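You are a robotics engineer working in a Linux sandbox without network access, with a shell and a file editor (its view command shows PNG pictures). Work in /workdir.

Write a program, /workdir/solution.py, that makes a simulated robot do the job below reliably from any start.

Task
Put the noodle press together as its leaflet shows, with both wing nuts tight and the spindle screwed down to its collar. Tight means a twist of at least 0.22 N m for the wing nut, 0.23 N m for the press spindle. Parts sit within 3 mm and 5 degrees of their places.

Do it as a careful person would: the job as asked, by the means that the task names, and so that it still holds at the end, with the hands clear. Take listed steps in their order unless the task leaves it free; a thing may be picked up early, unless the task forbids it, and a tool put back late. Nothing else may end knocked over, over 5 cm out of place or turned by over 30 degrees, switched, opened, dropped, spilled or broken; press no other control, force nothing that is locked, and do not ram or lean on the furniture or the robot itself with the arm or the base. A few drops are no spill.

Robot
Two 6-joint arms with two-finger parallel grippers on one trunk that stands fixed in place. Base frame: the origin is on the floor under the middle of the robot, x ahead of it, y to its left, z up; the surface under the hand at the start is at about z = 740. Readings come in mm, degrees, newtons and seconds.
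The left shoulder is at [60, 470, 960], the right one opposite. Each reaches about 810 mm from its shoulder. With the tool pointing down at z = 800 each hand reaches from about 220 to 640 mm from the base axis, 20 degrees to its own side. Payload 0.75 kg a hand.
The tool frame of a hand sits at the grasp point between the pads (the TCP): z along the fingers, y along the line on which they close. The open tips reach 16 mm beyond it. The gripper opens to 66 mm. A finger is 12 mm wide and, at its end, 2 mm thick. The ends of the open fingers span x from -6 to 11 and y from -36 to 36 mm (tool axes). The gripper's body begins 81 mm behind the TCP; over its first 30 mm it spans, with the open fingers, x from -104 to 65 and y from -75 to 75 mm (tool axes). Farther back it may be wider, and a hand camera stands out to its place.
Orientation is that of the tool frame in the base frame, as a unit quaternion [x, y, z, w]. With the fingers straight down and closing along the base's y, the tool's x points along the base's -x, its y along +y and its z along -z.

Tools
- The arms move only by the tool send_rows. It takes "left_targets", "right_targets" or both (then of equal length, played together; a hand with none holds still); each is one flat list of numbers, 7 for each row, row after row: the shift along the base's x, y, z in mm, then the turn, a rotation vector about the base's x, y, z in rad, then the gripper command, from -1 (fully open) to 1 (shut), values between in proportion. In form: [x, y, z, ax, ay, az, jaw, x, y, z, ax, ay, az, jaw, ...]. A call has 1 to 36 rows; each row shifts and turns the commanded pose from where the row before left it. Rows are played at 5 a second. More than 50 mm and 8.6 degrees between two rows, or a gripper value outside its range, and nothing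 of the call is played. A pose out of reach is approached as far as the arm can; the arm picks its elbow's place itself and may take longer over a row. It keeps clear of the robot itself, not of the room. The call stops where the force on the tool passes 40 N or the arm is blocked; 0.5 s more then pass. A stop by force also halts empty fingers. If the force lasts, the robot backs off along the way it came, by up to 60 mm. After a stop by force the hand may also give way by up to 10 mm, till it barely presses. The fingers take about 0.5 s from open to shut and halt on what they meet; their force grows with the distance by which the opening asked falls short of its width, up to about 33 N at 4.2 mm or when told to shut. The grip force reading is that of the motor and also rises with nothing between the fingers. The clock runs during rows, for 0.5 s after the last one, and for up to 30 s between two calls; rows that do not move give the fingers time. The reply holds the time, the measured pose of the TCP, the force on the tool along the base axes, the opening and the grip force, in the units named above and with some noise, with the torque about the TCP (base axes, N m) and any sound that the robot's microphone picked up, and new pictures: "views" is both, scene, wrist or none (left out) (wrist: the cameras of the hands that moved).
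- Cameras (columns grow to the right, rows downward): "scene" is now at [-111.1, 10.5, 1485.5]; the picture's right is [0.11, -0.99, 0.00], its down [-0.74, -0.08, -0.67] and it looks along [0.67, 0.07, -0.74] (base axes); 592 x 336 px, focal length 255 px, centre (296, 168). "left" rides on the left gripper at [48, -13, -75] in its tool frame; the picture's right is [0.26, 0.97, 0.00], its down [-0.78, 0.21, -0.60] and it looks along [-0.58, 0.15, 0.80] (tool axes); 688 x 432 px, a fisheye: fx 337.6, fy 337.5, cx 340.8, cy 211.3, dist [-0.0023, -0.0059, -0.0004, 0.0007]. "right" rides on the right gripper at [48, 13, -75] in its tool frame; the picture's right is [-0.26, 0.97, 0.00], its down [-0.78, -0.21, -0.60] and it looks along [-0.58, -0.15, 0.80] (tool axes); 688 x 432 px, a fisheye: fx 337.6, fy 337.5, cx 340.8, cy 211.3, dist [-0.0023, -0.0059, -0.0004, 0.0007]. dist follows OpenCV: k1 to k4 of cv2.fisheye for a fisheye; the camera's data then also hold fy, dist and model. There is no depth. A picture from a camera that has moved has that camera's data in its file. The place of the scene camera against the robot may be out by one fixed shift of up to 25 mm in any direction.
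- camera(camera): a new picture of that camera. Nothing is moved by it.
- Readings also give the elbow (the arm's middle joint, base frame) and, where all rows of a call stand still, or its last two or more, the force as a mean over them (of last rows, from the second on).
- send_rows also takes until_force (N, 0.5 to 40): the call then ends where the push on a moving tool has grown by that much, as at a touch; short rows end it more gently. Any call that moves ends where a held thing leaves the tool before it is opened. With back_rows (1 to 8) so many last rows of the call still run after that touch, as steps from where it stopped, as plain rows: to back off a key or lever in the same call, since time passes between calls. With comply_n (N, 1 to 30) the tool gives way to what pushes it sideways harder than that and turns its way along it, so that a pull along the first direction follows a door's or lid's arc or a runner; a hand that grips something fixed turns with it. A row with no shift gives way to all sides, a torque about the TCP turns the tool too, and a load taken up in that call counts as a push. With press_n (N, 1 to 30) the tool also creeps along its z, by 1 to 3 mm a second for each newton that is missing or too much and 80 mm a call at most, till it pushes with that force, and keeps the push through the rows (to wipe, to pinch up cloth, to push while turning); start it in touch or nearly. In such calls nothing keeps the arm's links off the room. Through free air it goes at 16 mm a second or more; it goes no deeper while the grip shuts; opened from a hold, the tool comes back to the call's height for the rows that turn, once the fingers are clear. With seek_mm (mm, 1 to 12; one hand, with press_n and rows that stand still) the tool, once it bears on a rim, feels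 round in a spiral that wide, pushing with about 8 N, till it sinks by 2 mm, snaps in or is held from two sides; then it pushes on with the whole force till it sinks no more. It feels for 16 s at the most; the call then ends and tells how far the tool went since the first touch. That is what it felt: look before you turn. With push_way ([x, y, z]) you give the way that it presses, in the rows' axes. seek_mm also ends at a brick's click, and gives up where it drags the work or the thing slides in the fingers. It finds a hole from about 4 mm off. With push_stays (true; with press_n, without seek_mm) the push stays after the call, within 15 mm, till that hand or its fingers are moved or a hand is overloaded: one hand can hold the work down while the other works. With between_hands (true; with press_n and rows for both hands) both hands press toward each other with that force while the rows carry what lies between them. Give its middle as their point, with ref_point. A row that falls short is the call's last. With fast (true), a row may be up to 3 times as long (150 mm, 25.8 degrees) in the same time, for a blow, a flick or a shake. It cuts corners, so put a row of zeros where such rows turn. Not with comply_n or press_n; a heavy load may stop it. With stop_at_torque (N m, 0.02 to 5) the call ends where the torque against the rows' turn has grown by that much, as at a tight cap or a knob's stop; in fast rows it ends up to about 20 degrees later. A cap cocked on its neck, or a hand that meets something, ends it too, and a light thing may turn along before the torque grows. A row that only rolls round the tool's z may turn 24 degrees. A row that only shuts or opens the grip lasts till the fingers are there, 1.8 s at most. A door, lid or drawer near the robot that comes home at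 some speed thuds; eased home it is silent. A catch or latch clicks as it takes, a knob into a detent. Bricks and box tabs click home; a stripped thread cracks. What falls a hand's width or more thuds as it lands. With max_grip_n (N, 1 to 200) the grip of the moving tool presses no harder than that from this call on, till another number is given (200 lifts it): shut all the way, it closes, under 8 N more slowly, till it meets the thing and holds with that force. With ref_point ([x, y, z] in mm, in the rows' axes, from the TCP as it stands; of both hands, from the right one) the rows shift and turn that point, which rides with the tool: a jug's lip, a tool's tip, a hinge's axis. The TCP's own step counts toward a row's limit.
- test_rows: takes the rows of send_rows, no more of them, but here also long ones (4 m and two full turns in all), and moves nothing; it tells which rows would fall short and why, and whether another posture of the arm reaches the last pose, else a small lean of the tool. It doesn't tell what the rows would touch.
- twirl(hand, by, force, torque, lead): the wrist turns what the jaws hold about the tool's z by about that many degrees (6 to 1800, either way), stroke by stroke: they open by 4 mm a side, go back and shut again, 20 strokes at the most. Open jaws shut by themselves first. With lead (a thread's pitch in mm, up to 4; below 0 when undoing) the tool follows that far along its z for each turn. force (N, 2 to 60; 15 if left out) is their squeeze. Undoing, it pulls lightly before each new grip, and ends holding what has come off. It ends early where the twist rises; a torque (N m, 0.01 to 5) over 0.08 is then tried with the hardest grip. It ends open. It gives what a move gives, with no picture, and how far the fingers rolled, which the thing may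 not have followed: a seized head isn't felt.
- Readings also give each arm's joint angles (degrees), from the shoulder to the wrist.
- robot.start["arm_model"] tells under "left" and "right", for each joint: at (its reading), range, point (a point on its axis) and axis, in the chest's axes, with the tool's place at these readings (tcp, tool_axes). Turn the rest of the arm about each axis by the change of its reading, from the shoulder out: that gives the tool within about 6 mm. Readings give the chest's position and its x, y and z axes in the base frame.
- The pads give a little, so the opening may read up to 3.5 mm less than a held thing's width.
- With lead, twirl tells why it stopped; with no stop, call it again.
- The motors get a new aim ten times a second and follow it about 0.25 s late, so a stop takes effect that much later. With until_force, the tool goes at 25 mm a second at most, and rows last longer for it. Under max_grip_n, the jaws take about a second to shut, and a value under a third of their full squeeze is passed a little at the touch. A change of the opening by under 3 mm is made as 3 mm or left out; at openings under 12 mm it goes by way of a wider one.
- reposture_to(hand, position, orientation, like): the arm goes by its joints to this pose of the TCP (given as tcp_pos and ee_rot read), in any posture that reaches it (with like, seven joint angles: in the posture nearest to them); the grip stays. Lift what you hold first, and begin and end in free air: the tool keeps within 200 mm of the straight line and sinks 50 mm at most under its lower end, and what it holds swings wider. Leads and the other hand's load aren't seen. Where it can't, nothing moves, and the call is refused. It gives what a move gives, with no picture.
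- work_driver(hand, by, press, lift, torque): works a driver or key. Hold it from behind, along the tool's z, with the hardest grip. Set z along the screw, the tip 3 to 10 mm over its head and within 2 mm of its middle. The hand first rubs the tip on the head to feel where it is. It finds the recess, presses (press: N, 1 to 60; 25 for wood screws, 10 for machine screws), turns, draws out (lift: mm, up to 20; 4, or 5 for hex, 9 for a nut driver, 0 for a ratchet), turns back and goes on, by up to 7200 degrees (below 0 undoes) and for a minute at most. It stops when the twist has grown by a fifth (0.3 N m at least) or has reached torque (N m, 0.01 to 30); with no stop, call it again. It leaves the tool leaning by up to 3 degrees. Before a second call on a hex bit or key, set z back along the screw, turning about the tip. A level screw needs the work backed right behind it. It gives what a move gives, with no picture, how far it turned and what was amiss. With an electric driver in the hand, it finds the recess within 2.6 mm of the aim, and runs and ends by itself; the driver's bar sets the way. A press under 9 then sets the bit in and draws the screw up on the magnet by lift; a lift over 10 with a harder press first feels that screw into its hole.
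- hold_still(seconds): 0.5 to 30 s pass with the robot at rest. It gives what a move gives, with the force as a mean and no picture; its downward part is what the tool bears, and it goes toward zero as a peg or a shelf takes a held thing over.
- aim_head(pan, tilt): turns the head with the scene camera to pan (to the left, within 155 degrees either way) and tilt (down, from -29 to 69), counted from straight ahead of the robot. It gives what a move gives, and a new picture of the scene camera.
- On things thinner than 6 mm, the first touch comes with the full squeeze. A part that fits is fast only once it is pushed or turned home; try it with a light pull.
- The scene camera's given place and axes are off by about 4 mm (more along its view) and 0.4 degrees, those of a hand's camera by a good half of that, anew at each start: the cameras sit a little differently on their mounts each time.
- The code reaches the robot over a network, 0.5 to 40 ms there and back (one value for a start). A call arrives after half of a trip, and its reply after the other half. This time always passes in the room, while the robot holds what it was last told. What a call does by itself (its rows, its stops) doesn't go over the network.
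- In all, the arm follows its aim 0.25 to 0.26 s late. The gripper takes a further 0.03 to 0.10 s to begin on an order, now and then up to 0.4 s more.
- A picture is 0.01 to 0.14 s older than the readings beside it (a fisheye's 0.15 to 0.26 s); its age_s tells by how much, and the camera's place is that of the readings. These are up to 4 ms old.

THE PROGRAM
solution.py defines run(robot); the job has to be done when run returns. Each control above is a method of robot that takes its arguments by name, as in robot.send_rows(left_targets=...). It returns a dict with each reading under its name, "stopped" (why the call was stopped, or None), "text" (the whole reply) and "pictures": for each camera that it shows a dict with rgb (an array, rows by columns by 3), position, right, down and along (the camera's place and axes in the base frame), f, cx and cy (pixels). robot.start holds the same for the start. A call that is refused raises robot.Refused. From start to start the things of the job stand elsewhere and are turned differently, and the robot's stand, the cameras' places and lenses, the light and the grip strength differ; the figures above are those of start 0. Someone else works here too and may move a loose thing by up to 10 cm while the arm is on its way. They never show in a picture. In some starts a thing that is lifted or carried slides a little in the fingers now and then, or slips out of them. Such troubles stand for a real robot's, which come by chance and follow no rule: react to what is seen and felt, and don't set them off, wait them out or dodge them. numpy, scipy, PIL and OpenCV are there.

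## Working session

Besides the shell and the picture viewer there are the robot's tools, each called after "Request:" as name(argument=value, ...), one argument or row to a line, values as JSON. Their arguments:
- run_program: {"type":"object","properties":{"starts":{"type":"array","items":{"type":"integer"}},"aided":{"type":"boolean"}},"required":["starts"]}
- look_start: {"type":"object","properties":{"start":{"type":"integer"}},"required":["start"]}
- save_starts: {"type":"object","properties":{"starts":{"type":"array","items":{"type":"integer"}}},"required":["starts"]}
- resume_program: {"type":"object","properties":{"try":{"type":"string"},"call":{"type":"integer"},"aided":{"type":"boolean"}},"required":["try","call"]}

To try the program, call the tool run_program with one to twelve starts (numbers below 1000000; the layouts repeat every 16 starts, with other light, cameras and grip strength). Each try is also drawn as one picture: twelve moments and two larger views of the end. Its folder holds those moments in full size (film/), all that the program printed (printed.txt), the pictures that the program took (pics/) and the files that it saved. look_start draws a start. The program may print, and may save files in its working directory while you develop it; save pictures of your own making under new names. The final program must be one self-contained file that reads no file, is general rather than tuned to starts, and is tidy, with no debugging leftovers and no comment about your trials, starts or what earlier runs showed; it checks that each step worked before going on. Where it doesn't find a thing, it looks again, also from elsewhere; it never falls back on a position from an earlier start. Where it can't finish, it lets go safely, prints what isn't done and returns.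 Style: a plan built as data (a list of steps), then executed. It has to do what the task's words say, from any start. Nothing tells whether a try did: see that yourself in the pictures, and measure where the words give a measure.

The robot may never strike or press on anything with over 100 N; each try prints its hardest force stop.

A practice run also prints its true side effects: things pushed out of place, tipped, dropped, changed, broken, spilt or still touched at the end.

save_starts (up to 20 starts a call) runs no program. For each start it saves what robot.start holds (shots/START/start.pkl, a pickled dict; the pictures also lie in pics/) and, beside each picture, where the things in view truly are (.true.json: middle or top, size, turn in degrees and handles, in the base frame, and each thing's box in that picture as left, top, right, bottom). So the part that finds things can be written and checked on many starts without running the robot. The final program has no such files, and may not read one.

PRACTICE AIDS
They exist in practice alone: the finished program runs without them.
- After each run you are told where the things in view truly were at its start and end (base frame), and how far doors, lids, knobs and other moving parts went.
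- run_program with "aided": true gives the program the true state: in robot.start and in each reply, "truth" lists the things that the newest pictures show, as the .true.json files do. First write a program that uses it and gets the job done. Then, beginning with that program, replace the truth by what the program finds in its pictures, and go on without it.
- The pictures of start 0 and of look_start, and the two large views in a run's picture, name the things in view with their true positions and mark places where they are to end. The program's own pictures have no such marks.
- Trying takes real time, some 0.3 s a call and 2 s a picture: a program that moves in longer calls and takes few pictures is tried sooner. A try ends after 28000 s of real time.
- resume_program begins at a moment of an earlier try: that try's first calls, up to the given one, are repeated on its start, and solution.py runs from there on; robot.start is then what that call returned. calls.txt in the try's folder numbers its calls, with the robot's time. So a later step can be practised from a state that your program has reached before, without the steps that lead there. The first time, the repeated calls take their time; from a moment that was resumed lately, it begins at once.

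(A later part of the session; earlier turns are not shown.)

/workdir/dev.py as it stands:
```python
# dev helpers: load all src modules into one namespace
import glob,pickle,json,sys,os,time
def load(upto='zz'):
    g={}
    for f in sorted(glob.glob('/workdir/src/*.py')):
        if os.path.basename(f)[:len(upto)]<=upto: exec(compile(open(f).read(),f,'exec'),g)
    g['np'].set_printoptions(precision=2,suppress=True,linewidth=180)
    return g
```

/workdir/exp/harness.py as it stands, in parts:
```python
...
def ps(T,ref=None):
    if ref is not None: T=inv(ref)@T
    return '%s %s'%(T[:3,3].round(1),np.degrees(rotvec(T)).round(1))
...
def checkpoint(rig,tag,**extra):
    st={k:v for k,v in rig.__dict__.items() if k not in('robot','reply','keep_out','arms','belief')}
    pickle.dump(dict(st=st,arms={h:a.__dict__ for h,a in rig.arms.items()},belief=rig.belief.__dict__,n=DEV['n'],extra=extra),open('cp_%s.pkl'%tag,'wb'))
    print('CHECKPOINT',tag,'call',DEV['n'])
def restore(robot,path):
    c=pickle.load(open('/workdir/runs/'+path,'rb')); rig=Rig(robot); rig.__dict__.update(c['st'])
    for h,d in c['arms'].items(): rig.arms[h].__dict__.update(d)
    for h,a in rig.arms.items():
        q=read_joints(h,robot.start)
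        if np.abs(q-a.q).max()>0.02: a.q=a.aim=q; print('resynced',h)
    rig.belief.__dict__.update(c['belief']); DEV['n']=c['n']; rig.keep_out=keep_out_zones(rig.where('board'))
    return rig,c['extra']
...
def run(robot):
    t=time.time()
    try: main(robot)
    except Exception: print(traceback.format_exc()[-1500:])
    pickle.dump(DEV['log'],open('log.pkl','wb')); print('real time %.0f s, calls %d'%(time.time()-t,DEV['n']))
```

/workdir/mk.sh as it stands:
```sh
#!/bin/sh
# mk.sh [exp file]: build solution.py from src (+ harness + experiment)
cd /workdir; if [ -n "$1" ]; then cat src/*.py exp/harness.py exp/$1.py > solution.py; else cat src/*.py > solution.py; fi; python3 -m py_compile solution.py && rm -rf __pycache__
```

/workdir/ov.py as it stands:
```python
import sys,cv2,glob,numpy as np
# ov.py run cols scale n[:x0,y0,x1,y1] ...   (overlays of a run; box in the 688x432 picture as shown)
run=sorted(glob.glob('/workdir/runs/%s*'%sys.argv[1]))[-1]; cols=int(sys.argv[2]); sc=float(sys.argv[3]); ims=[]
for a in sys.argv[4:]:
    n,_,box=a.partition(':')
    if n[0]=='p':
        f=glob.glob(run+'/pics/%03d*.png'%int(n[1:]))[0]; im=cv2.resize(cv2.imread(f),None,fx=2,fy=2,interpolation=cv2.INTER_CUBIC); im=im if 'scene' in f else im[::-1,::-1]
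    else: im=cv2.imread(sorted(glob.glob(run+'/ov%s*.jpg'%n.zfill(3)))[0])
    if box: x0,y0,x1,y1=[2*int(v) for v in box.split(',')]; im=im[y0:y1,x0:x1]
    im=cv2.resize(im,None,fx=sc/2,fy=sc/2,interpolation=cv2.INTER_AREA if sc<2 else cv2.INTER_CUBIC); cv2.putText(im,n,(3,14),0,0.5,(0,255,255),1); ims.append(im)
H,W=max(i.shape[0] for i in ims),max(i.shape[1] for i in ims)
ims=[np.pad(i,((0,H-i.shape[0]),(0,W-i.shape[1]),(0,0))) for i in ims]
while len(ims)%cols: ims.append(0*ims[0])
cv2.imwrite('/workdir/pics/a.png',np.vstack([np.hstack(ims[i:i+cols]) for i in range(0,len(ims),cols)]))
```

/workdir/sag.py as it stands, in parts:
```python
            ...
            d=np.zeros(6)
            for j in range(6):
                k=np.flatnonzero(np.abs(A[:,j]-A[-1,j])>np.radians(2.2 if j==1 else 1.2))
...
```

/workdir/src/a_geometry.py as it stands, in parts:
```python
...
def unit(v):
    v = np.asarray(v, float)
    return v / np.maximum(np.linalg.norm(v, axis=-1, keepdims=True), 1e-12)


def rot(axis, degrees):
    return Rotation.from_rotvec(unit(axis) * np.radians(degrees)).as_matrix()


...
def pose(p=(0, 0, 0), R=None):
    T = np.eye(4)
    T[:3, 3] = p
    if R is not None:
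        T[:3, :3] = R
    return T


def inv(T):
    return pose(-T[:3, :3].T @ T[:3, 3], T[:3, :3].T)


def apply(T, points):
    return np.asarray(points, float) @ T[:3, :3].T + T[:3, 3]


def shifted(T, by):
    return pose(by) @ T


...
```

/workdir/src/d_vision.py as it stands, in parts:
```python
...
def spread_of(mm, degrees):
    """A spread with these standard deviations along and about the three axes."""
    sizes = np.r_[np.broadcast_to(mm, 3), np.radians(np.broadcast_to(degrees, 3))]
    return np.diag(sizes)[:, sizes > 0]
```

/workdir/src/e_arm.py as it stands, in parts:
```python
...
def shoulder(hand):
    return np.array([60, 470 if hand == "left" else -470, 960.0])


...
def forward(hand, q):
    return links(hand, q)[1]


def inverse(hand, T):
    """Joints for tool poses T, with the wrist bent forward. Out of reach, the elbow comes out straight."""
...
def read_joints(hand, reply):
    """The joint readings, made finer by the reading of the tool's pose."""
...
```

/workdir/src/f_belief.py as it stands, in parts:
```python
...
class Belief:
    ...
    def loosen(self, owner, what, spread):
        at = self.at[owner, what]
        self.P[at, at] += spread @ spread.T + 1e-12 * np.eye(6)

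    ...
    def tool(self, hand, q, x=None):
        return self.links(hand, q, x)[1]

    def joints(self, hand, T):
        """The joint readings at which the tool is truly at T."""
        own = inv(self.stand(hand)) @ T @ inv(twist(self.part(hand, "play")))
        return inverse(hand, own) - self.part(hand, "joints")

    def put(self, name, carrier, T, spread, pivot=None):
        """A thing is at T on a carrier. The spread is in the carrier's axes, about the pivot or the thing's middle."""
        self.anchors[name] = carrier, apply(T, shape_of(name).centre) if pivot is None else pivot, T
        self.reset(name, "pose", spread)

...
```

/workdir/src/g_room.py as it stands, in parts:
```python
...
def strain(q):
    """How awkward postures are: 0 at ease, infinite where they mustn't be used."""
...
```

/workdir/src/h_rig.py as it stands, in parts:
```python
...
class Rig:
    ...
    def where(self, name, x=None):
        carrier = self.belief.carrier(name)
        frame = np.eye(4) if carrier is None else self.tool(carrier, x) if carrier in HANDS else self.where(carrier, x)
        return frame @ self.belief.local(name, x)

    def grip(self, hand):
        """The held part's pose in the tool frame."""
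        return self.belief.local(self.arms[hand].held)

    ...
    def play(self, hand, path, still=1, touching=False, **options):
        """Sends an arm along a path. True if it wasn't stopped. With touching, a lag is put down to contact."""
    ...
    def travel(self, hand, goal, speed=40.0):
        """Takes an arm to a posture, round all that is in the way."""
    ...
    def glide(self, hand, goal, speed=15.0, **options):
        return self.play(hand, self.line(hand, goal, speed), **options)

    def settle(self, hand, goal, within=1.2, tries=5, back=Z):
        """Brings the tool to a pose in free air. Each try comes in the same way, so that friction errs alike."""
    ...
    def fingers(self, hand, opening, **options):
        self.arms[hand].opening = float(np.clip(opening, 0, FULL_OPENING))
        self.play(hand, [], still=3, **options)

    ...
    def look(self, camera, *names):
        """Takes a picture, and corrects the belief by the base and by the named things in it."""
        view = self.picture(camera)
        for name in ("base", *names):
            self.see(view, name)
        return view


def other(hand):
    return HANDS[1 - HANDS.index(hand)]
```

Request:
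resume_program(
  try="020_start10",
  call=23,
  aided=true,
)

```text
start 10: the program ran to its end; ended at 87 s after 12 calls; force stops 0; side effects: none; picture: runs/021_start10/film.png
truly, at the start (base frame, mm): cradle plate middle [390.0, 265.0, 759.0], turned -91.0 degrees; noodle die middle [633.0, 8.0, 764.0], turned 62.0 degrees; press barrel middle [622.0, 195.0, 789.0], turned -90.0 degrees; piston middle [507.0, 336.0, 769.0], turned 10.0 degrees; spacer sleeve middle [577.0, -257.0, 807.0], turned -90.0 degrees; spacer sleeve middle [577.0, -307.0, 807.0], turned -90.0 degrees; cross bar middle [482.0, 190.0, 760.0], turned -90.0 degrees; wing nut middle [419.0, -137.0, 761.0], turned -76.0 degrees; wing nut middle [374.0, -289.0, 761.0], turned 121.0 degrees; press spindle middle [577.0, -365.0, 803.0], turned 0.0 degrees; press base middle [507.0, -60.0, 857.0], turned -90.0 degrees; noodle press board middle [507.0, -60.0, 746.0], turned -90.0 degrees
truly, at the end (base frame, mm): cradle plate middle [390.0, 265.0, 759.0], turned -91.0 degrees; noodle die middle [633.0, 8.0, 764.0], turned 62.0 degrees; press barrel middle [622.0, 195.0, 789.0], turned -90.0 degrees; piston middle [507.0, 336.0, 769.0], turned 10.0 degrees; spacer sleeve middle [577.0, -257.0, 807.0], turned -90.0 degrees; spacer sleeve middle [577.0, -307.0, 807.0], turned -90.0 degrees; cross bar middle [482.0, 190.0, 760.0], turned -90.0 degrees; wing nut middle [507.0, -130.0, 965.0], turned 129.0 degrees; wing nut middle [372.0, -287.0, 760.0], turned 121.0 degrees; press spindle middle [577.0, -365.0, 803.0], turned 0.0 degrees; press base middle [507.0, -60.0, 857.0], turned -90.0 degrees; noodle press board middle [507.0, -60.0, 746.0], turned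 -90.0 degrees; drying stand middle [577.0, -315.0, 775.0], turned -90.0 degrees; noodle press leaflet middle [814.0, -131.0, 873.0], turned -88.0 degrees
down 1 [-0.8 -0.5 -0.9] [-0.1  0.2  0.1] [-3. -1.  0.] [ 0.02  0.09 -0.01]
down -2 [ 0.1 -0.2 -1.8] [-0.1 -0.   0.1] [ 1. -0.  3.] [-0.03  0.13  0.01]
down -5 [ 0.2 -0.2 -5.8] [-0.2  0.   0.1] [-1. -1.  1.] [-0.11  0.07 -0.02]
down -8 [ 0.5  0.7 -7.8] [ 0.  -0.1  0. ] [3. 1. 5.] [-0.11  0.2   0.02]
 #28 look left | base 0.57/69 z0.7 | nut left 0.44/36 z0.9 mid [ 507.4 -129.8  965.1] T[ 507 -130  965] y-179 t0
 seen [ 0.4 -0.2 -7.8] [-2.   0.   0.2] [3. 0. 4.] [-0.03  0.05 -0.03]
[ 29.  21.  87.  32.  44. 125.] 0.0 15.0
turn -25 [ 0.8  0.6 -7.7] [  0.1  -0.1 -25.3] [11.  5. -0.] [-0.12  0.21  0.11]
[ 36.  17.  93.   3.  32. 173.] inf 6.4275818287409665
turn -50 [ 0.9  0.8 -7.4] [  0.1   0.1 -49.8] [ 9.  6. -1.] [-0.02  0.1   0.05]
[  44.   19.   89.  -30.   41. -134.] 0.0 -4.272195361331523
 #31 send_rows STOPPED None ['right hand out of reach, approached as far as the arm can: row 2 (row 2: joint 6 at its end (1 is at the shoulder); short by 8.0 mm and 4.0 degrees)']
turn -75 [ 0.9  0.7 -7.3] [  0.1   0.2 -50.9] [ 8.  6. -1.] [-0.01  0.12  0.08]
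 #32 look left | base 0.58/71 z0.6 | nut left 0.53/15 z0.6 mid [ 507.5 -129.7  965. ] T[ 507 -130  965] y130 t0
 seen [ 0.4  0.3 -7.9] [ -0.3   0.2 -50.9] [ 9.  6. -1.] [-0.03  0.13  0.11]
open [ 1.   1.1 -7.3] [ -0.    0.  -51.1] [3. 2. 1.] [-0.03  0.05 -0.06]
 #34 look left | base 0.60/72 z0.6 | nut left 0.15/4 z0.3 NO mid [ 508.  -129.   965.6] T[ 507 -130  965] y129 t0
 #35 look right | base 0.59/211 z1.5 | nut left 0.43/96 z2.3 mid [ 507.3 -129.1  965.5] T[ 507 -130  965] y129 t0
CHECKPOINT open call 35
real time 28 s, calls 35
```

```bash
cd /workdir && cat > exp/e16.py <<'E'
def main(robot):
    rig,ex=restore(robot,'021_start10/cp_open.pkl'); h=ex['h']; end=ex['end']; arm=rig.arms[h]; name=arm.held
    T=rig.where(name); arm.held=None; rig.belief.put(name,None,T,spread_of(0.5,(0.3,0.3,3))); arm.aim=arm.q
    rig.glide(h,rig.tool(h)@pose(-35*Z),8)
    c=apply(T,(0,0,0)); out=unit((c-shoulder(h))*[1,1,0])
    def toolfor(tilt,up): return pose(rig.where(name)[:3,3]+up*Z,rot(np.cross(out,Z),tilt)@np.c_[-out,np.cross(Z,out),-Z])@pose(-16.3*Z)
    for tilt in range(0,40,5):
        q=rig.belief.joints(h,toolfor(tilt,12)); print(tilt,np.degrees(q).round(),strain(q))
    tilt=25
    arm.opening=50; rig.travel(h,rig.belief.joints(h,toolfor(tilt,45))); rig.look(h,name)
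    # roll at which the fingers' line is at right angles to the wings
    q=rig.belief.joints(h,toolfor(tilt,12)); rolls=np.radians(np.arange(-120,60.)); Q=np.tile(q,(len(rolls),1)); Q[:,5]=rolls
    yy=rig.belief.tool(h,Q)[:,:3,1]; r0=rolls[np.abs(yy@rig.where(name)[:3,0]).argmin()]; print('roll',np.degrees(r0))
    qq=arm.aim.copy(); qq[5]=r0; rig.travel(h,qq)
    q[5]=r0; G=rig.belief.tool(h,q); rig.settle(h,shifted(G,3*Z),1.2,3); rig.glide(h,G,3); print('at',ps(rig.tool(h),G))
    def roll(to,step,**k):
        a=arm.aim.copy(); path=[np.r_[a[:5],r] for r in np.linspace(a[5],to,2+int(abs(to-a[5])/np.radians(step)))[1:]]
        return rig.play(h,path,touching=True,**k)
    for k in range(8):
        rig.fingers(h,26); w=arm.width
        ok=roll(r0+np.radians(110 if k==0 else 110),7.5,stop_at_torque=0.3)
        print(k,ok,'w',w,arm.width,'lag',np.degrees(arm.aim-arm.q).round(1),np.round(rig.reply[h+'_wrist_torque'],2),ps(rig.tool(h),G)[:20])
        if k%2==1 or not ok:
            rig.belief.loosen(name,'pose',spread_of((0,0,1.5),(0,0,20))); rig.look(other(h),name)
        if not ok: break
        rig.fingers(h,50); roll(r0+np.radians(110-215),7.5)
    checkpoint(rig,'turned',h=h)
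E
./mk.sh e16
```

```text
(no output)
```

Request:
resume_program(
  try="021_start10",
  call=35,
  aided=true,
)

```text
start 10: the program ran to its end; ended at 237 s after 44 calls; force stops 0; side effects: none; picture: runs/022_start10/film.png
truly, at the start (base frame, mm): cradle plate middle [390.0, 265.0, 759.0], turned -91.0 degrees; noodle die middle [633.0, 8.0, 764.0], turned 62.0 degrees; press barrel middle [622.0, 195.0, 789.0], turned -90.0 degrees; piston middle [507.0, 336.0, 769.0], turned 10.0 degrees; spacer sleeve middle [577.0, -257.0, 807.0], turned -90.0 degrees; spacer sleeve middle [577.0, -307.0, 807.0], turned -90.0 degrees; cross bar middle [482.0, 190.0, 760.0], turned -90.0 degrees; wing nut middle [419.0, -137.0, 761.0], turned -76.0 degrees; wing nut middle [374.0, -289.0, 761.0], turned 121.0 degrees; press spindle middle [577.0, -365.0, 803.0], turned 0.0 degrees; press base middle [507.0, -60.0, 857.0], turned -90.0 degrees; noodle press board middle [507.0, -60.0, 746.0], turned -90.0 degrees
truly, at the end (base frame, mm): cradle plate middle [390.0, 265.0, 759.0], turned -91.0 degrees; noodle die middle [633.0, 8.0, 764.0], turned 62.0 degrees; press barrel middle [622.0, 195.0, 789.0], turned -90.0 degrees; piston middle [507.0, 336.0, 769.0], turned 10.0 degrees; spacer sleeve middle [577.0, -257.0, 807.0], turned -90.0 degrees; spacer sleeve middle [577.0, -307.0, 807.0], turned -90.0 degrees; cross bar middle [482.0, 190.0, 760.0], turned -90.0 degrees; wing nut middle [507.0, -130.0, 964.0], turned 119.0 degrees; wing nut middle [372.0, -287.0, 760.0], turned 121.0 degrees; press spindle middle [577.0, -365.0, 803.0], turned 0.0 degrees; press base middle [507.0, -60.0, 857.0], turned -90.0 degrees;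 noodle press board middle [507.0, -60.0, 746.0], turned -90.0 degrees; drying stand middle [577.0, -315.0, 775.0], turned -90.0 degrees; noodle press leaflet middle [814.0, -131.0, 873.0], turned -88.0 degrees
houlder); short by 1.0 mm and 7.0 degrees)']
1 True w 28.2 26.0 lag [-1.5  2.  -7.8  2.7  8.1 -1.1] [ 0.03 -0.02  0.09] [ 1.8  8.2 11.7] [  
 #50 look left | base 0.61/62 z0.9 | nut left 0.33/15 z1.2 mid [ 507.3 -129.2  966.5] T[ 507 -130  965] y54 t0
 #52 send_rows STOPPED None ['right hand out of reach, approached as far as the arm can: row 27 (row 27: joint 6 at its end (1 is at the shoulder); short by 2.0 mm and 8.0 degrees)']
2 True w 25.6 26.4 lag [-1.4  1.5 -7.6  2.8  8.4 -2. ] [ 0.01 -0.03  0.15] [ 2.8  7.9 11.9] [  
 #56 send_rows STOPPED None ['right hand out of reach, approached as far as the arm can: row 27 (row 27: joint 6 at its end (1 is at the shoulder); short by 1.0 mm and 7.0 degrees)']
3 True w 26.0 26.2 lag [-0.9  0.7 -3.   1.1  4.1  0.1] [-0.1   0.05  0.08] [1.1 3.5 5.1] [  2.9
 #59 look left | base 0.67/80 z0.8 | nut left 0.27/17 z0.4 mid [ 507.3 -129.2  965.9] T[ 507 -130  965] y67 t0
 #61 send_rows STOPPED None ['right hand out of reach, approached as far as the arm can: row 27 (row 27: joint 6 at its end (1 is at the shoulder); short by 1.0 mm and 7.0 degrees)']
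4 True w 25.6 26.2 lag [-1.3  1.8 -8.   3.2  8.7 -1.4] [ 0.04 -0.1   0.11] [ 2.9  7.  11.2] [  
 #65 send_rows STOPPED None ['right hand out of reach, approached as far as the arm can: row 27 (row 27: joint 6 at its end (1 is at the shoulder); short by 1.0 mm and 8.0 degrees)']
5 True w 26.0 26.0 lag [-1.8  2.5 -7.   2.6  7.3 -1.8] [-0.08  0.19  0.05] [-5.5  5.5  2. ] [  
 #68 look left | base 0.69/83 z0.2 | nut left 0.19/9 z1.3 NO mid [ 507.3 -129.2  965.9] T[ 507 -130  965] y-66 t0
 #70 send_rows STOPPED None ['right hand out of reach, approached as far as the arm can: row 27 (row 27: joint 6 at its end (1 is at the shoulder); short by 1.0 mm and 7.0 degrees)']
6 True w 26.0 25.8 lag [-0.9  1.5 -7.5  3.3  8.5 -2.1] [ 0.06 -0.04  0.07] [ 2.2  7.3 11.1] [  
 #74 send_rows STOPPED None ['right hand out of reach, approached as far as the arm can: row 27 (row 27: joint 6 at its end (1 is at the shoulder); short by 1.0 mm and 7.0 degrees)']
7 True w 25.6 25.6 lag [-1.7  2.2 -7.2  3.3  7.7 -2.6] [-0.08  0.12  0.09] [-5.7  6.7  3.4] [  
 #77 look left | base 0.71/86 z0.3 | nut left 0.19/8 z1.3 NO mid [ 507.3 -129.2  965.9] T[ 507 -130  964] y115 t0
 #79 send_rows STOPPED None ['right hand out of reach, approached as far as the arm can: row 27 (row 27: joint 6 at its end (1 is at the shoulder); short by 1.0 mm and 7.0 degrees)']
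CHECKPOINT turned call 79
real time 205 s, calls 79
```

```bash
cd /workdir && head -c 1800 runs/022_start10/printed.txt; python3 ov.py 022 2 1.5 50:200,150,560,432 68:200,150,560,432
```

```text
0 [ 37.  57.  12.  -1. 112.   0.] inf
5 [37. 44. 37. -1. 95.  0.] 0.3491656788255742
10 [37. 37. 50. -1. 84.  0.] 0.0
15 [37. 32. 59. -1. 75.  0.] 0.0
20 [37. 28. 68. -1. 66.  0.] 0.0
25 [37. 24. 75. -1. 57.  0.] 0.0
30 [37. 21. 81. -0. 49.  0.] 0.0
35 [37. 19. 87. -0. 40.  0.] 0.0
 #39 look right | base 0.64/137 z1.0 | nut left 0.36/73 z1.0 mid [ 507.3 -129.2  965.3] T[ 507 -130  965] y129 t0
roll -92.0
    settle 2.8|30 1.5|-1 0.4|0
at [1.1 0.4 0.2] [-0.1  0.3 -0.1]
0 True w 25.8 25.2 lag [ 0.  -0.  -0.6  0.8  0.3 -1. ] [-0.18  0.1   0.11] [3.8 3.2 2.7] [  0.6
 #47 send_rows STOPPED None ['right hand out of reach, approached as far as the arm can: row 27 (row 27: joint 6 at its end (1 is at the shoulder); short by 1.0 mm and 7.0 degrees)']
1 True w 28.2 26.0 lag [-1.5  2.  -7.8  2.7  8.1 -1.1] [ 0.03 -0.02  0.09] [ 1.8  8.2 11.7] [  
 #50 look left | base 0.61/62 z0.9 | nut left 0.33/15 z1.2 mid [ 507.3 -129.2  966.5] T[ 507 -130  965] y54 t0
 #52 send_rows STOPPED None ['right hand out of reach, approached as far as the arm can: row 27 (row 27: joint 6 at its end (1 is at the shoulder); short by 2.0 mm and 8.0 degrees)']
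2 True w 25.6 26.4 lag [-1.4  1.5 -7.6  2.8  8.4 -2. ] [ 0.01 -0.03  0.15] [ 2.8  7.9 11.9] [  
 #56 send_rows STOPPED None ['right hand out of reach, approached as far as the arm can: row 27 (row 27: joint 6 at its end (1 is at the shoulder); short by 1.0 mm and 7.0 degrees)']
3 True w 26.0 26.2 lag [-0.9  0.7 -3.   1.1  4.1  0.1] [-0.1   0.05  0.08] [1.1 3.5 5.1] [  2.9
 #59 look left | base 0.67/80 z0.8 | nut left 0.27/17 z0.4 mid [ 507.3 -129.2  965.9] T[ 507 -130  965] y67 t0
 #61 send_rows STOPPED None ['right hand out of reach, approached as far as the arm can: row 27 (row 27: joint 6 at its end (1 is at the shoulder); short by 1.0 mm and 7.0 
```

View /workdir/pics/a.png

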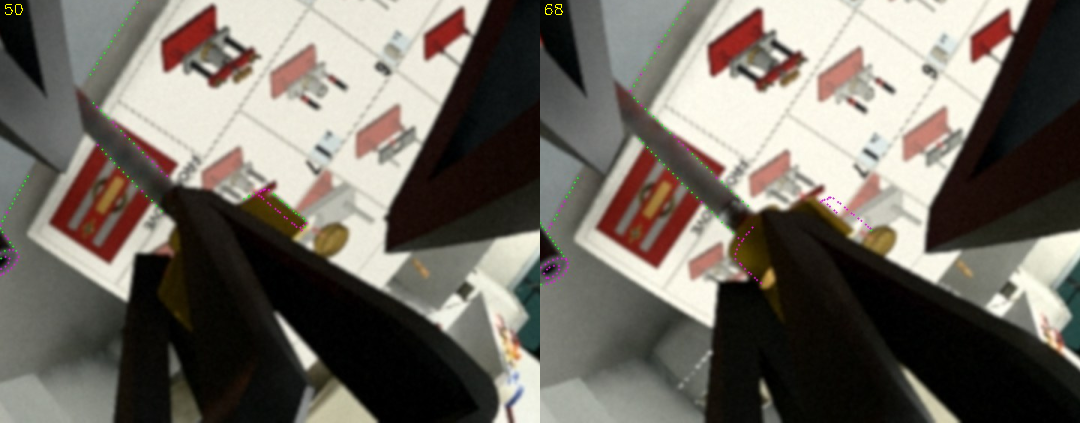

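```bash
cd /workdir && python3 - <<'E'
s=open('exp/e16.py').read()
s=s.replace("np.arange(-120,60.)","np.arange(-180,0.)").replace("r0+np.radians(110 if k==0 else 110)","r0+np.radians(250)").replace("r0+np.radians(110-215)","r0+np.radians(250-215)").replace("range(8)","range(6)").replace("tilt=25","tilt=15")
s=s.replace("""    for tilt in range(0,40,5):
        q=rig.belief.joints(h,toolfor(tilt,12)); print(tilt,np.degrees(q).round(),strain(q))
""","")
s=s.replace("""        if k%2==1 or not ok:
            rig.belief.loosen(name,'pose',spread_of((0,0,1.5),(0,0,20))); rig.look(other(h),name)
        if not ok: break
        rig.fingers(h,50); roll(r0+np.radians(250-215),7.5)""","""        if not ok: break
        rig.fingers(h,50); roll(r0+np.radians(250-215),8)
        rig.belief.loosen(name,'pose',spread_of((0,0,1.5),(0,0,20))); rig.look(h,name)""")
open('exp/e16.py','w').write(s)
E
./mk.sh e16
```

```text
(no output)
```

Request:
resume_program(
  try="021_start10",
  call=35,
  aided=true,
)

```text
start 10: the program ran to its end; ended at 225 s after 39 calls; force stops 0; side effects: none; picture: runs/023_start10/film.png
truly, at the start (base frame, mm): cradle plate middle [390.0, 265.0, 759.0], turned -91.0 degrees; noodle die middle [633.0, 8.0, 764.0], turned 62.0 degrees; press barrel middle [622.0, 195.0, 789.0], turned -90.0 degrees; piston middle [507.0, 336.0, 769.0], turned 10.0 degrees; spacer sleeve middle [577.0, -257.0, 807.0], turned -90.0 degrees; spacer sleeve middle [577.0, -307.0, 807.0], turned -90.0 degrees; cross bar middle [482.0, 190.0, 760.0], turned -90.0 degrees; wing nut middle [419.0, -137.0, 761.0], turned -76.0 degrees; wing nut middle [374.0, -289.0, 761.0], turned 121.0 degrees; press spindle middle [577.0, -365.0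, 803.0], turned 0.0 degrees; press base middle [507.0, -60.0, 857.0], turned -90.0 degrees; noodle press board middle [507.0, -60.0, 746.0], turned -90.0 degrees
truly, at the end (base frame, mm): cradle plate middle [390.0, 265.0, 759.0], turned -91.0 degrees; noodle die middle [633.0, 8.0, 764.0], turned 62.0 degrees; press barrel middle [622.0, 195.0, 789.0], turned -90.0 degrees; piston middle [507.0, 336.0, 769.0], turned 10.0 degrees; spacer sleeve middle [577.0, -257.0, 807.0], turned -90.0 degrees; spacer sleeve middle [577.0, -307.0, 807.0], turned -90.0 degrees; cross bar middle [482.0, 190.0, 760.0], turned -90.0 degrees; wing nut middle [507.0, -130.0, 962.0], turned 142.0 degrees; wing nut middle [372.0, -287.0, 760.0], turned 121.0 degrees; press spindle middle [577.0, -365.0, 803.0], turned 0.0 degrees; press base middle [507.0, -60.0, 857.0], turned -90.0 degrees; noodle press board middle [507.0, -60.0, 746.0], turned -90.0 degrees; drying stand middle [577.0, -315.0, 775.0], turned -90.0 degrees; noodle press leaflet middle [814.0, -131.0, 873.0], turned -88.0 degrees
 #39 look right | base 0.57/138 z1.0 | nut left 0.38/74 z0.9 mid [ 507.2 -129.3  965.3] T[ 507 -130  965] y129 t0
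roll -92.0
    settle 3.7|29 3.4|-0 1.4|-1 0.9|1
at [-2.4  1.   0.8] [-0.3 -0.7 -0.2]
0 True w 25.8 26.0 lag [ 0.  -0.3  0.6 -0.8 -0.1  0.6] [-0.12 -0.02  0.1 ] [-4.6 -1.2  0.6] [  
 #49 look right | base 0.49/150 z1.1 | nut left 0.56/135 z1.2 mid [ 507.2 -129.2  964.3] T[ 507 -130  965] y-34 t0
1 True w 25.8 26.4 lag [ 0.3 -0.2  0.4 -0.5 -0.2  0.2] [-0.19 -0.03  0.11] [-0.7  0.1  0.7] [  
 #54 look right | base 0.56/164 z0.9 | nut left 0.52/123 z0.9 mid [ 507.2 -129.2  963.6] T[ 507 -130  964] y137 t0
2 True w 26.8 26.8 lag [ 0.1 -0.4  0.6 -0.9  0.   0.6] [-0.14  0.    0.09] [-4.6 -1.4  1.4] [  
 #59 look right | base 0.54/164 z0.7 | nut left 0.58/138 z0.7 mid [ 507.3 -129.1  963. ] T[ 507 -130  963] y-36 t0
3 True w 26.0 26.0 lag [ 0.3 -0.9  0.4 -0.8  0.2  0.2] [-0.17  0.    0.08] [-2.5 -0.3  6.7] [  
 #64 look right | base 0.54/163 z0.7 | nut left 0.54/130 z0.8 mid [ 507.3 -129.1  962.3] T[ 507 -130  963] y136 t0
4 True w 26.2 25.8 lag [ 0.3 -0.3  0.1 -0.9  0.3  0.3] [-0.18  0.    0.11] [-2.9 -0.3  2.4] [  
 #69 look right | base 0.53/168 z0.5 | nut left 0.60/145 z0.6 mid [ 507.3 -129.1  961.7] T[ 507 -130  962] y-37 t0
5 True w 26.0 26.0 lag [ 0.3 -0.2 -0.1 -0.9  0.6  0.1] [-0.14  0.03  0.08] [-3.1 -0.3  2.8] [  
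 #74 look right | base 0.52/156 z0.5 | nut left 0.62/146 z0.5 mid [ 507.3 -129.1  961.2] T[ 507 -130  962] y142 t0
CHECKPOINT turned call 74
real time 180 s, calls 74
```

```bash
cd /workdir && cat > exp/e17.py <<'E'
def main(robot):
    rig,ex=restore(robot,'020_start10/cp_hover.pkl'); h=ex['h']; end=ex['end']; arm=rig.arms[h]; name=arm.held
    def target(r,a=0): return rig.where('base')@pose(r*Z)@end@pose(R=rot(Z,a))@inv(rig.grip(h))
    rig.glide(h,target(-5),3,touching=True)
    T=rig.where(name); rig.fingers(h,50); arm.held=None; rig.belief.put(name,None,shifted(T,-3*Z),spread_of((0.5,0.5,2),(2,2,5))); arm.aim=arm.q
    rig.look(h,name)
    rig.glide(h,rig.tool(h)@pose(-35*Z),12)
    c=apply(T,(0,0,0)); out=unit((c-shoulder(h))*[1,1,0])
    def toolfor(tilt,up): return pose(rig.where(name)[:3,3]+up*Z,rot(np.cross(out,Z),tilt)@np.c_[-out,np.cross(Z,out),-Z])@pose(-16.3*Z)
    tilt=30
    q=rig.belief.joints(h,toolfor(tilt,12)); rolls=np.radians(np.arange(-175,5.)); Q=np.tile(q,(len(rolls),1)); Q[:,5]=rolls
    yy=rig.belief.tool(h,Q)[:,:3,1]; r0=rolls[np.abs(yy@rig.where(name)[:3,0]).argmin()]; print('roll',np.degrees(r0))
    q[5]=r0; G=rig.belief.tool(h,q)
    arm.opening=50; rig.travel(h,rig.belief.joints(h,shifted(G,25*Z))); rig.look(h,name)
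    rig.settle(h,shifted(G,3*Z),1.5,3); rig.glide(h,G,3); print('at',ps(rig.tool(h),G))
    def roll(to,step,**k):
        a=arm.aim.copy(); path=[np.r_[a[:5],r] for r in np.linspace(a[5],to,2+int(abs(to-a[5])/np.radians(step)))[1:]]
        return rig.play(h,path,touching=True,**k)
    e=min(r0+np.radians(250),np.radians(165))
    for k in range(6):
        t=time.time(); c0=rig.reply['clock']
        arm.opening=26; rig.play(h,[],still=2); w=arm.width
        ok=roll(e,22,stop_at_torque=0.3)
        print(k,ok,'w',w,arm.width,'lag',np.degrees(arm.aim-arm.q).round(1),np.round(rig.reply[h+'_wrist_torque'],2),ps(rig.tool(h),G)[:20])
        if not ok: break
        arm.opening=50; rig.play(h,[],still=1); roll(e-np.radians(225),22); print('   time',time.time()-t,rig.reply['clock']-c0)
        if k%2: rig.belief.loosen(name,'pose',spread_of((0,0,1.5),(0,0,20))); rig.look(h,name)
    checkpoint(rig,'turned',h=h)
E
./mk.sh e17
```

```text
(no output)
```

Request:
resume_program(
  try="020_start10",
  call=23,
  aided=true,
)

```text
start 10: the program ran to its end; ended at 156 s after 37 calls; force stops 0; side effects: none; picture: runs/024_start10/film.png
truly, at the start (base frame, mm): cradle plate middle [390.0, 265.0, 759.0], turned -91.0 degrees; noodle die middle [633.0, 8.0, 764.0], turned 62.0 degrees; press barrel middle [622.0, 195.0, 789.0], turned -90.0 degrees; piston middle [507.0, 336.0, 769.0], turned 10.0 degrees; spacer sleeve middle [577.0, -257.0, 807.0], turned -90.0 degrees; spacer sleeve middle [577.0, -307.0, 807.0], turned -90.0 degrees; cross bar middle [482.0, 190.0, 760.0], turned -90.0 degrees; wing nut middle [419.0, -137.0, 761.0], turned -76.0 degrees; wing nut middle [374.0, -289.0, 761.0], turned 121.0 degrees; press spindle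 middle [577.0, -365.0, 803.0], turned 0.0 degrees; press base middle [507.0, -60.0, 857.0], turned -90.0 degrees; noodle press board middle [507.0, -60.0, 746.0], turned -90.0 degrees
truly, at the end (base frame, mm): cradle plate middle [390.0, 265.0, 759.0], turned -91.0 degrees; noodle die middle [633.0, 8.0, 764.0], turned 62.0 degrees; press barrel middle [622.0, 195.0, 789.0], turned -90.0 degrees; piston middle [507.0, 336.0, 769.0], turned 10.0 degrees; spacer sleeve middle [577.0, -257.0, 807.0], turned -90.0 degrees; spacer sleeve middle [577.0, -307.0, 807.0], turned -90.0 degrees; cross bar middle [482.0, 190.0, 760.0], turned -90.0 degrees; wing nut middle [507.0, -130.0, 965.0], turned -53.0 degrees; wing nut middle [372.0, -287.0, 760.0], turned 121.0 degrees; press spindle middle [577.0, -365.0, 803.0], turned 0.0 degrees; press base middle [507.0, -60.0, 857.0], turned -90.0 degrees; noodle press board middle [507.0, -60.0, 746.0], turned -90.0 degrees; drying stand middle [577.0, -315.0, 775.0], turned -90.0 degrees; noodle press leaflet middle [814.0, -131.0, 873.0], turned -88.0 degrees
 #26 look right | base 0.55/163 z0.6 | nut left 0.46/101 z1.6 mid [ 507.2 -129.6  963.5] T[ 507 -130  965] y-179 t0
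roll -139.0
 #30 look right | base 0.63/176 z1.9 | nut left 0.49/96 z1.6 mid [ 507.  -129.4  964.2] T[ 507 -130  965] y-179 t0
    settle 1.5|16 2.0|4 1.2|3
at [ 1.8  1.6 -1.4] [-0.2  0.1 -0.2]
0 True w 26.0 24.0 lag [-0.2  0.9 -0.2  2.9  2.5 -2.2] [ 0.   -0.19  0.03] [14.3 -1.7 -8.5] [  
   time 13.861196041107178 9.400000000000006
1 True w 24.6 25.2 lag [ 0.2  0.8 -0.7  2.8  1.6 -1.9] [ 0.05 -0.06  0.04] [10.9  5.2 -5.6] [  
 #40 send_rows STOPPED None ["right hand out of reach, approached as far as the arm can: row 1 (row 1: the arm can't take that pose from this posture; short by 0.0 mm and 3.0 degrees)"]
   time 12.07345175743103 10.099999999999994
 #42 look right | base 0.09/28 z1.5 NO | nut left 0.04/10 z2.3 NO mid [ 507.  -129.4  964.2] T[ 507 -130  965] y13 t0
2 True w 26.0 24.6 lag [-1.1  1.  -2.8  2.4  4.2 -3.2] [-0.02 -0.28  0.11] [10.1  0.3 -5.2] [  
 #45 send_rows STOPPED None ["right hand out of reach, approached as far as the arm can: row 1 (row 1: the arm can't take that pose from this posture; short by 0.0 mm and 3.0 degrees)"]
   time 14.827305316925049 10.399999999999991
3 True w 24.4 25.8 lag [-2.8  0.4 -4.8  1.8  3.9 -3.1] [-0.05 -0.09  0.15] [-15.1  -5.    7. ] 
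   time 11.729827642440796 9.200000000000017
 #51 look right | base 0.53/165 z1.2 | nut left 0.47/100 z0.8 mid [ 507.1 -129.3  964.1] T[ 507 -130  965] y-4 t0
4 True w 24.8 26.0 lag [-2.5  0.3 -4.6  1.8  3.9 -2.8] [ 0.01 -0.13  0.14] [-12.8  -4.4   6.6] 
   time 11.734577655792236 9.200000000000017
5 True w 24.4 26.0 lag [-0.8  1.5 -3.8  2.8  3.4 -3.5] [-0.11  0.15  0.03] [ 6.9  3.4 -6.8] [  
   time 11.5976083278656 9.599999999999994
 #60 look right | base 0.51/120 z0.8 | nut left 0.28/66 z0.9 mid [ 507.1 -129.3  964.5] T[ 507 -130  965] y-53 t0
CHECKPOINT turned call 60
real time 100 s, calls 60
```

```bash
cd /workdir && sed -i 's/tilt=30/tilt=15/; s/roll(e,22,/roll(e,8.4,/; s/radians(225),22)/radians(225),20)/; s/range(6)/range(4)/' exp/e17.py && ./mk.sh e17
```

```text
(no output)
```

Request:
resume_program(
  try="020_start10",
  call=23,
  aided=true,
)

```text
start 10: the program ran to its end; ended at 152 s after 28 calls; force stops 0; side effects: none; picture: runs/025_start10/film.png
truly, at the start (base frame, mm): cradle plate middle [390.0, 265.0, 759.0], turned -91.0 degrees; noodle die middle [633.0, 8.0, 764.0], turned 62.0 degrees; press barrel middle [622.0, 195.0, 789.0], turned -90.0 degrees; piston middle [507.0, 336.0, 769.0], turned 10.0 degrees; spacer sleeve middle [577.0, -257.0, 807.0], turned -90.0 degrees; spacer sleeve middle [577.0, -307.0, 807.0], turned -90.0 degrees; cross bar middle [482.0, 190.0, 760.0], turned -90.0 degrees; wing nut middle [419.0, -137.0, 761.0], turned -76.0 degrees; wing nut middle [374.0, -289.0, 761.0], turned 121.0 degrees; press spindle middle [577.0, -365.0, 803.0], turned 0.0 degrees; press base middle [507.0, -60.0, 857.0], turned -90.0 degrees; noodle press board middle [507.0, -60.0, 746.0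], turned -90.0 degrees
truly, at the end (base frame, mm): cradle plate middle [390.0, 265.0, 759.0], turned -91.0 degrees; noodle die middle [633.0, 8.0, 764.0], turned 62.0 degrees; press barrel middle [622.0, 195.0, 789.0], turned -90.0 degrees; spacer sleeve middle [577.0, -257.0, 807.0], turned -90.0 degrees; spacer sleeve middle [577.0, -307.0, 807.0], turned -90.0 degrees; wing nut middle [507.0, -130.0, 963.0], turned -163.0 degrees; wing nut middle [372.0, -287.0, 760.0], turned 121.0 degrees; press spindle middle [577.0, -365.0, 803.0], turned 0.0 degrees; press base middle [507.0, -60.0, 857.0], turned -90.0 degrees; noodle press board middle [507.0, -60.0, 746.0], turned -90.0 degrees; drying stand middle [577.0, -315.0, 775.0], turned -90.0 degrees; noodle press leaflet middle [814.0, -131.0, 873.0], turned -88.0 degrees
 #26 look right | base 0.58/170 z0.5 | nut left 0.47/104 z2.4 mid [ 507.5 -129.8  964.4] T[ 507 -130  965] y-178 t0
roll -143.0
 #30 look right | base 0.54/190 z1.7 | nut left 0.50/93 z1.9 mid [ 507.1 -129.6  964.8] T[ 507 -130  965] y-178 t0
    settle 0.9|20 1.9|1 0.8|2
at [ 1.9  1.7 -0.4] [0.1 0.3 0.4]
0 True w 25.8 26.2 lag [-1.   0.6 -2.4  1.2  2.  -0.9] [ 0.   -0.08  0.11] [-4.4 -0.5  6.2] [  
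   time 20.588743925094604 14.099999999999994
1 True w 26.4 26.4 lag [-0.9  0.3 -2.1  1.   1.6 -0.7] [-0.06 -0.14  0.18] [-4.8 -0.4  7.4] [  
   time 22.020459413528442 13.400000000000006
 #42 look right | base 0.53/142 z1.3 | nut left 0.57/135 z1.3 mid [ 507.  -129.5  964.1] T[ 507 -130  964] y-171 t0
2 True w 26.6 25.2 lag [-1.1  0.3 -2.2  0.9  1.5 -1. ] [ 0.   -0.01  0.14] [-6.6 -1.5  7.7] [  
   time 24.24872350692749 14.400000000000006
3 True w 26.4 26.0 lag [-0.9  0.2 -2.2  0.8  1.6 -0.8] [-0.11  0.01  0.19] [-5.9 -0.7  8.6] [  
   time 19.428868532180786 13.199999999999989
 #51 look right | base 0.51/135 z1.0 | nut left 0.54/125 z1.2 mid [ 507.  -129.5  962.8] T[ 507 -130  963] y-163 t0
CHECKPOINT turned call 51
real time 110 s, calls 51
```

```bash
cd /workdir && cat > cl.py <<'E'
# cl.py hand run [run..]: accumulated command vs reading for each call of chained runs
from devv import *
import sys,glob
h=sys.argv[1]; runs=[glob.glob('runs/%s*'%r)[0] for r in sys.argv[3:]]; first=int(sys.argv[2])
st=pickle.load(open('shots/%s/start.pkl'%runs[0].split('start')[-1],'rb'))
T=forward(h,read_joints(h,st)); T[:3,:3]=np.diag([-1,1,-1.])
logs=[pickle.load(open(r+'/log.pkl','rb')) for r in runs]
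L=[e for k,l in enumerate(logs) for e in l if k==len(logs)-1 or e[0]<logs[k+1][0][0]]
for n,name,arg,r in L:
    if h+'_targets' not in arg: continue
    rows=np.array(arg[h+'_targets']).reshape(-1,7)
    for w in rows: T=pose(T[:3,3]+w[:3],Rotation.from_rotvec(w[3:6]).as_matrix()@T[:3,:3])
    q=read_joints(h,r); A=forward(h,q)
    if n>=first: print(n,len(rows),'t%.1f'%r['clock'],'cmd',T[:3,3].round(1),'tcp',A[:3,3].round(1),'q',np.degrees(q).round(1),'lead',np.degrees(inverse(h,T)-q).round(1),'F',np.round(r[h+'_contact_force']).astype(int),r[h+'_gripper_width'],r['stopped'] or '')
E
python3 cl.py right 29 020 025 | head -16; grep -c . runs/025_start10/calls.txt; tail -3 runs/025_start10/calls.txt | cut -c1-200
```

```text
29 26 t88.1 cmd [ 505.3 -131.3 1006.4] tcp [ 505.2 -135.5 1002.2] q [  37.    32.    55.5   -0.2   78.7 -143.7] lead [ 0.2 -0.5  0.3  0.3 -1.2 -0.5] F [-7 -5 -2] 49.8 
30 1 t88.9 cmd [ 505.3 -131.3 1006.4] tcp [ 505.2 -135.5 1002.2] q [  37.    32.    55.5   -0.2   78.7 -143.8] lead [ 0.2 -0.5  0.3  0.3 -1.2 -0.4] F [-8 -6 -2] 49.8 
31 10 t91.6 cmd [ 506.4 -135.6  980.5] tcp [ 507.  -136.   983.2] q [  36.9   32.    59.2   -0.5   74.7 -142.5] lead [-0.2 -0.3  1.2  0.7 -1.2 -0.9] F [0 0 3] 49.8 
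32 10 t94.2 cmd [ 504.9 -134.3  979.1] tcp [ 505.4 -133.9  984. ] q [  37.2   31.7   59.5   -0.4   74.4 -143. ] lead [-0.2 -0.   1.   0.6 -0.9 -0.7] F [-2  0  4] 49.8 
33 5 t95.7 cmd [ 505.7 -136.   974. ] tcp [ 507.3 -136.5  979.3] q [  36.9   31.9   60.1   -0.5   73.8 -142.8] lead [ 0.   0.1  0.8  0.3 -0.5 -0.1] F [1 1 4] 49.8 
34 2 t96.9 cmd [ 505.7 -136.   974. ] tcp [ 506.4 -136.7  974.6] q [  36.9   32.3   60.2   -0.5   74.  -142.7] lead [ 0.  -0.3  0.7  0.3 -0.7 -0.2] F [0 0 2] 25.8 
35 31 t104.8 cmd [ 505.7 -136.   974. ] tcp [ 502.2 -133.3  972.2] q [ 37.9  31.3  62.5  -1.7  71.8 107.9] lead [-0.2 -0.1  0.  -0.6 -0.4  0.4] F [-6 -4 -1] 26.2 
36 1 t106.6 cmd [ 505.7 -136.   974. ] tcp [ 502.5 -132.9  972.3] q [ 37.9  31.3  62.5  -1.7  71.6 107.9] lead [-0.2 -0.1  0.  -0.7 -0.2  0.4] F [4 2 1] 50.0 
37 13 t109.8 cmd [ 505.7 -136.   974. ] tcp [ 504.7 -139.8  969.9] q [  36.6   32.2   61.1    0.1   73.9 -118.4] lead [ 0.2 -0.5  0.2  0.2 -1.2 -0.8] F [-6 -5 -2] 50.0 
38 2 t110.9 cmd [ 505.7 -136.   974. ] tcp [ 504.9 -137.9  970.7] q [  36.8   32.2   61.    -0.1   73.7 -118.5] lead [-0.  -0.5  0.4  0.4 -1.  -0.7] F [-4 -4 -1] 26.4 
39 28 t118.3 cmd [ 505.7 -136.   974. ] tcp [ 502.  -133.2  971.1] q [ 37.8  31.6  62.2  -1.5  72.2 107.7] lead [-0.2 -0.4  0.3 -0.8 -0.8  0.6] F [-7 -5 -2] 26.4 
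40 1 t120.1 cmd [ 505.7 -136.   974. ] tcp [ 502.3 -132.8  971.1] q [ 37.8  31.6  62.2  -1.4  72.  107.7] lead [-0.2 -0.4  0.3 -0.9 -0.6  0.6] F [2 3 1] 50.4 
41 13 t123.2 cmd [ 505.7 -136.   974. ] tcp [ 505.3 -139.8  970.1] q [  36.6   32.2   61.1   -0.1   73.8 -118.3] lead [ 0.2 -0.5  0.3  0.4 -1.1 -0.9] F [-6 -5 -2] 50.4 
42 1 t124.0 cmd [ 505.7 -136.   974. ] tcp [ 505.4 -140.   970.1] q [  36.6   32.2   61.1   -0.2   73.8 -118.3] lead [ 0.1 -0.5  0.3  0.5 -1.1 -0.9] F [-6 -5 -2] 50.4 
43 2 t125.4 cmd [ 505.7 -136.   974. ] tcp [ 505.1 -138.5  970.6] q [  36.8   32.2   61.    -0.4   73.7 -118.3] lead [-0.1 -0.5  0.3  0.7 -1.  -0.9] F [-5 -4  0] 26.6 
44 28 t134.1 cmd [ 505.7 -136.   974. ] tcp [ 500.5 -132.2  970.5] q [ 38.   31.6  62.3  -1.4  72.3 108. ] lead [-0.3 -0.4  0.3 -0.9 -0.9  0.3] F [-2  1  1] 25.2 
51
49 148.3 s send_rows
50 151.6 s send_rows
51 152.3 s send_rows
```

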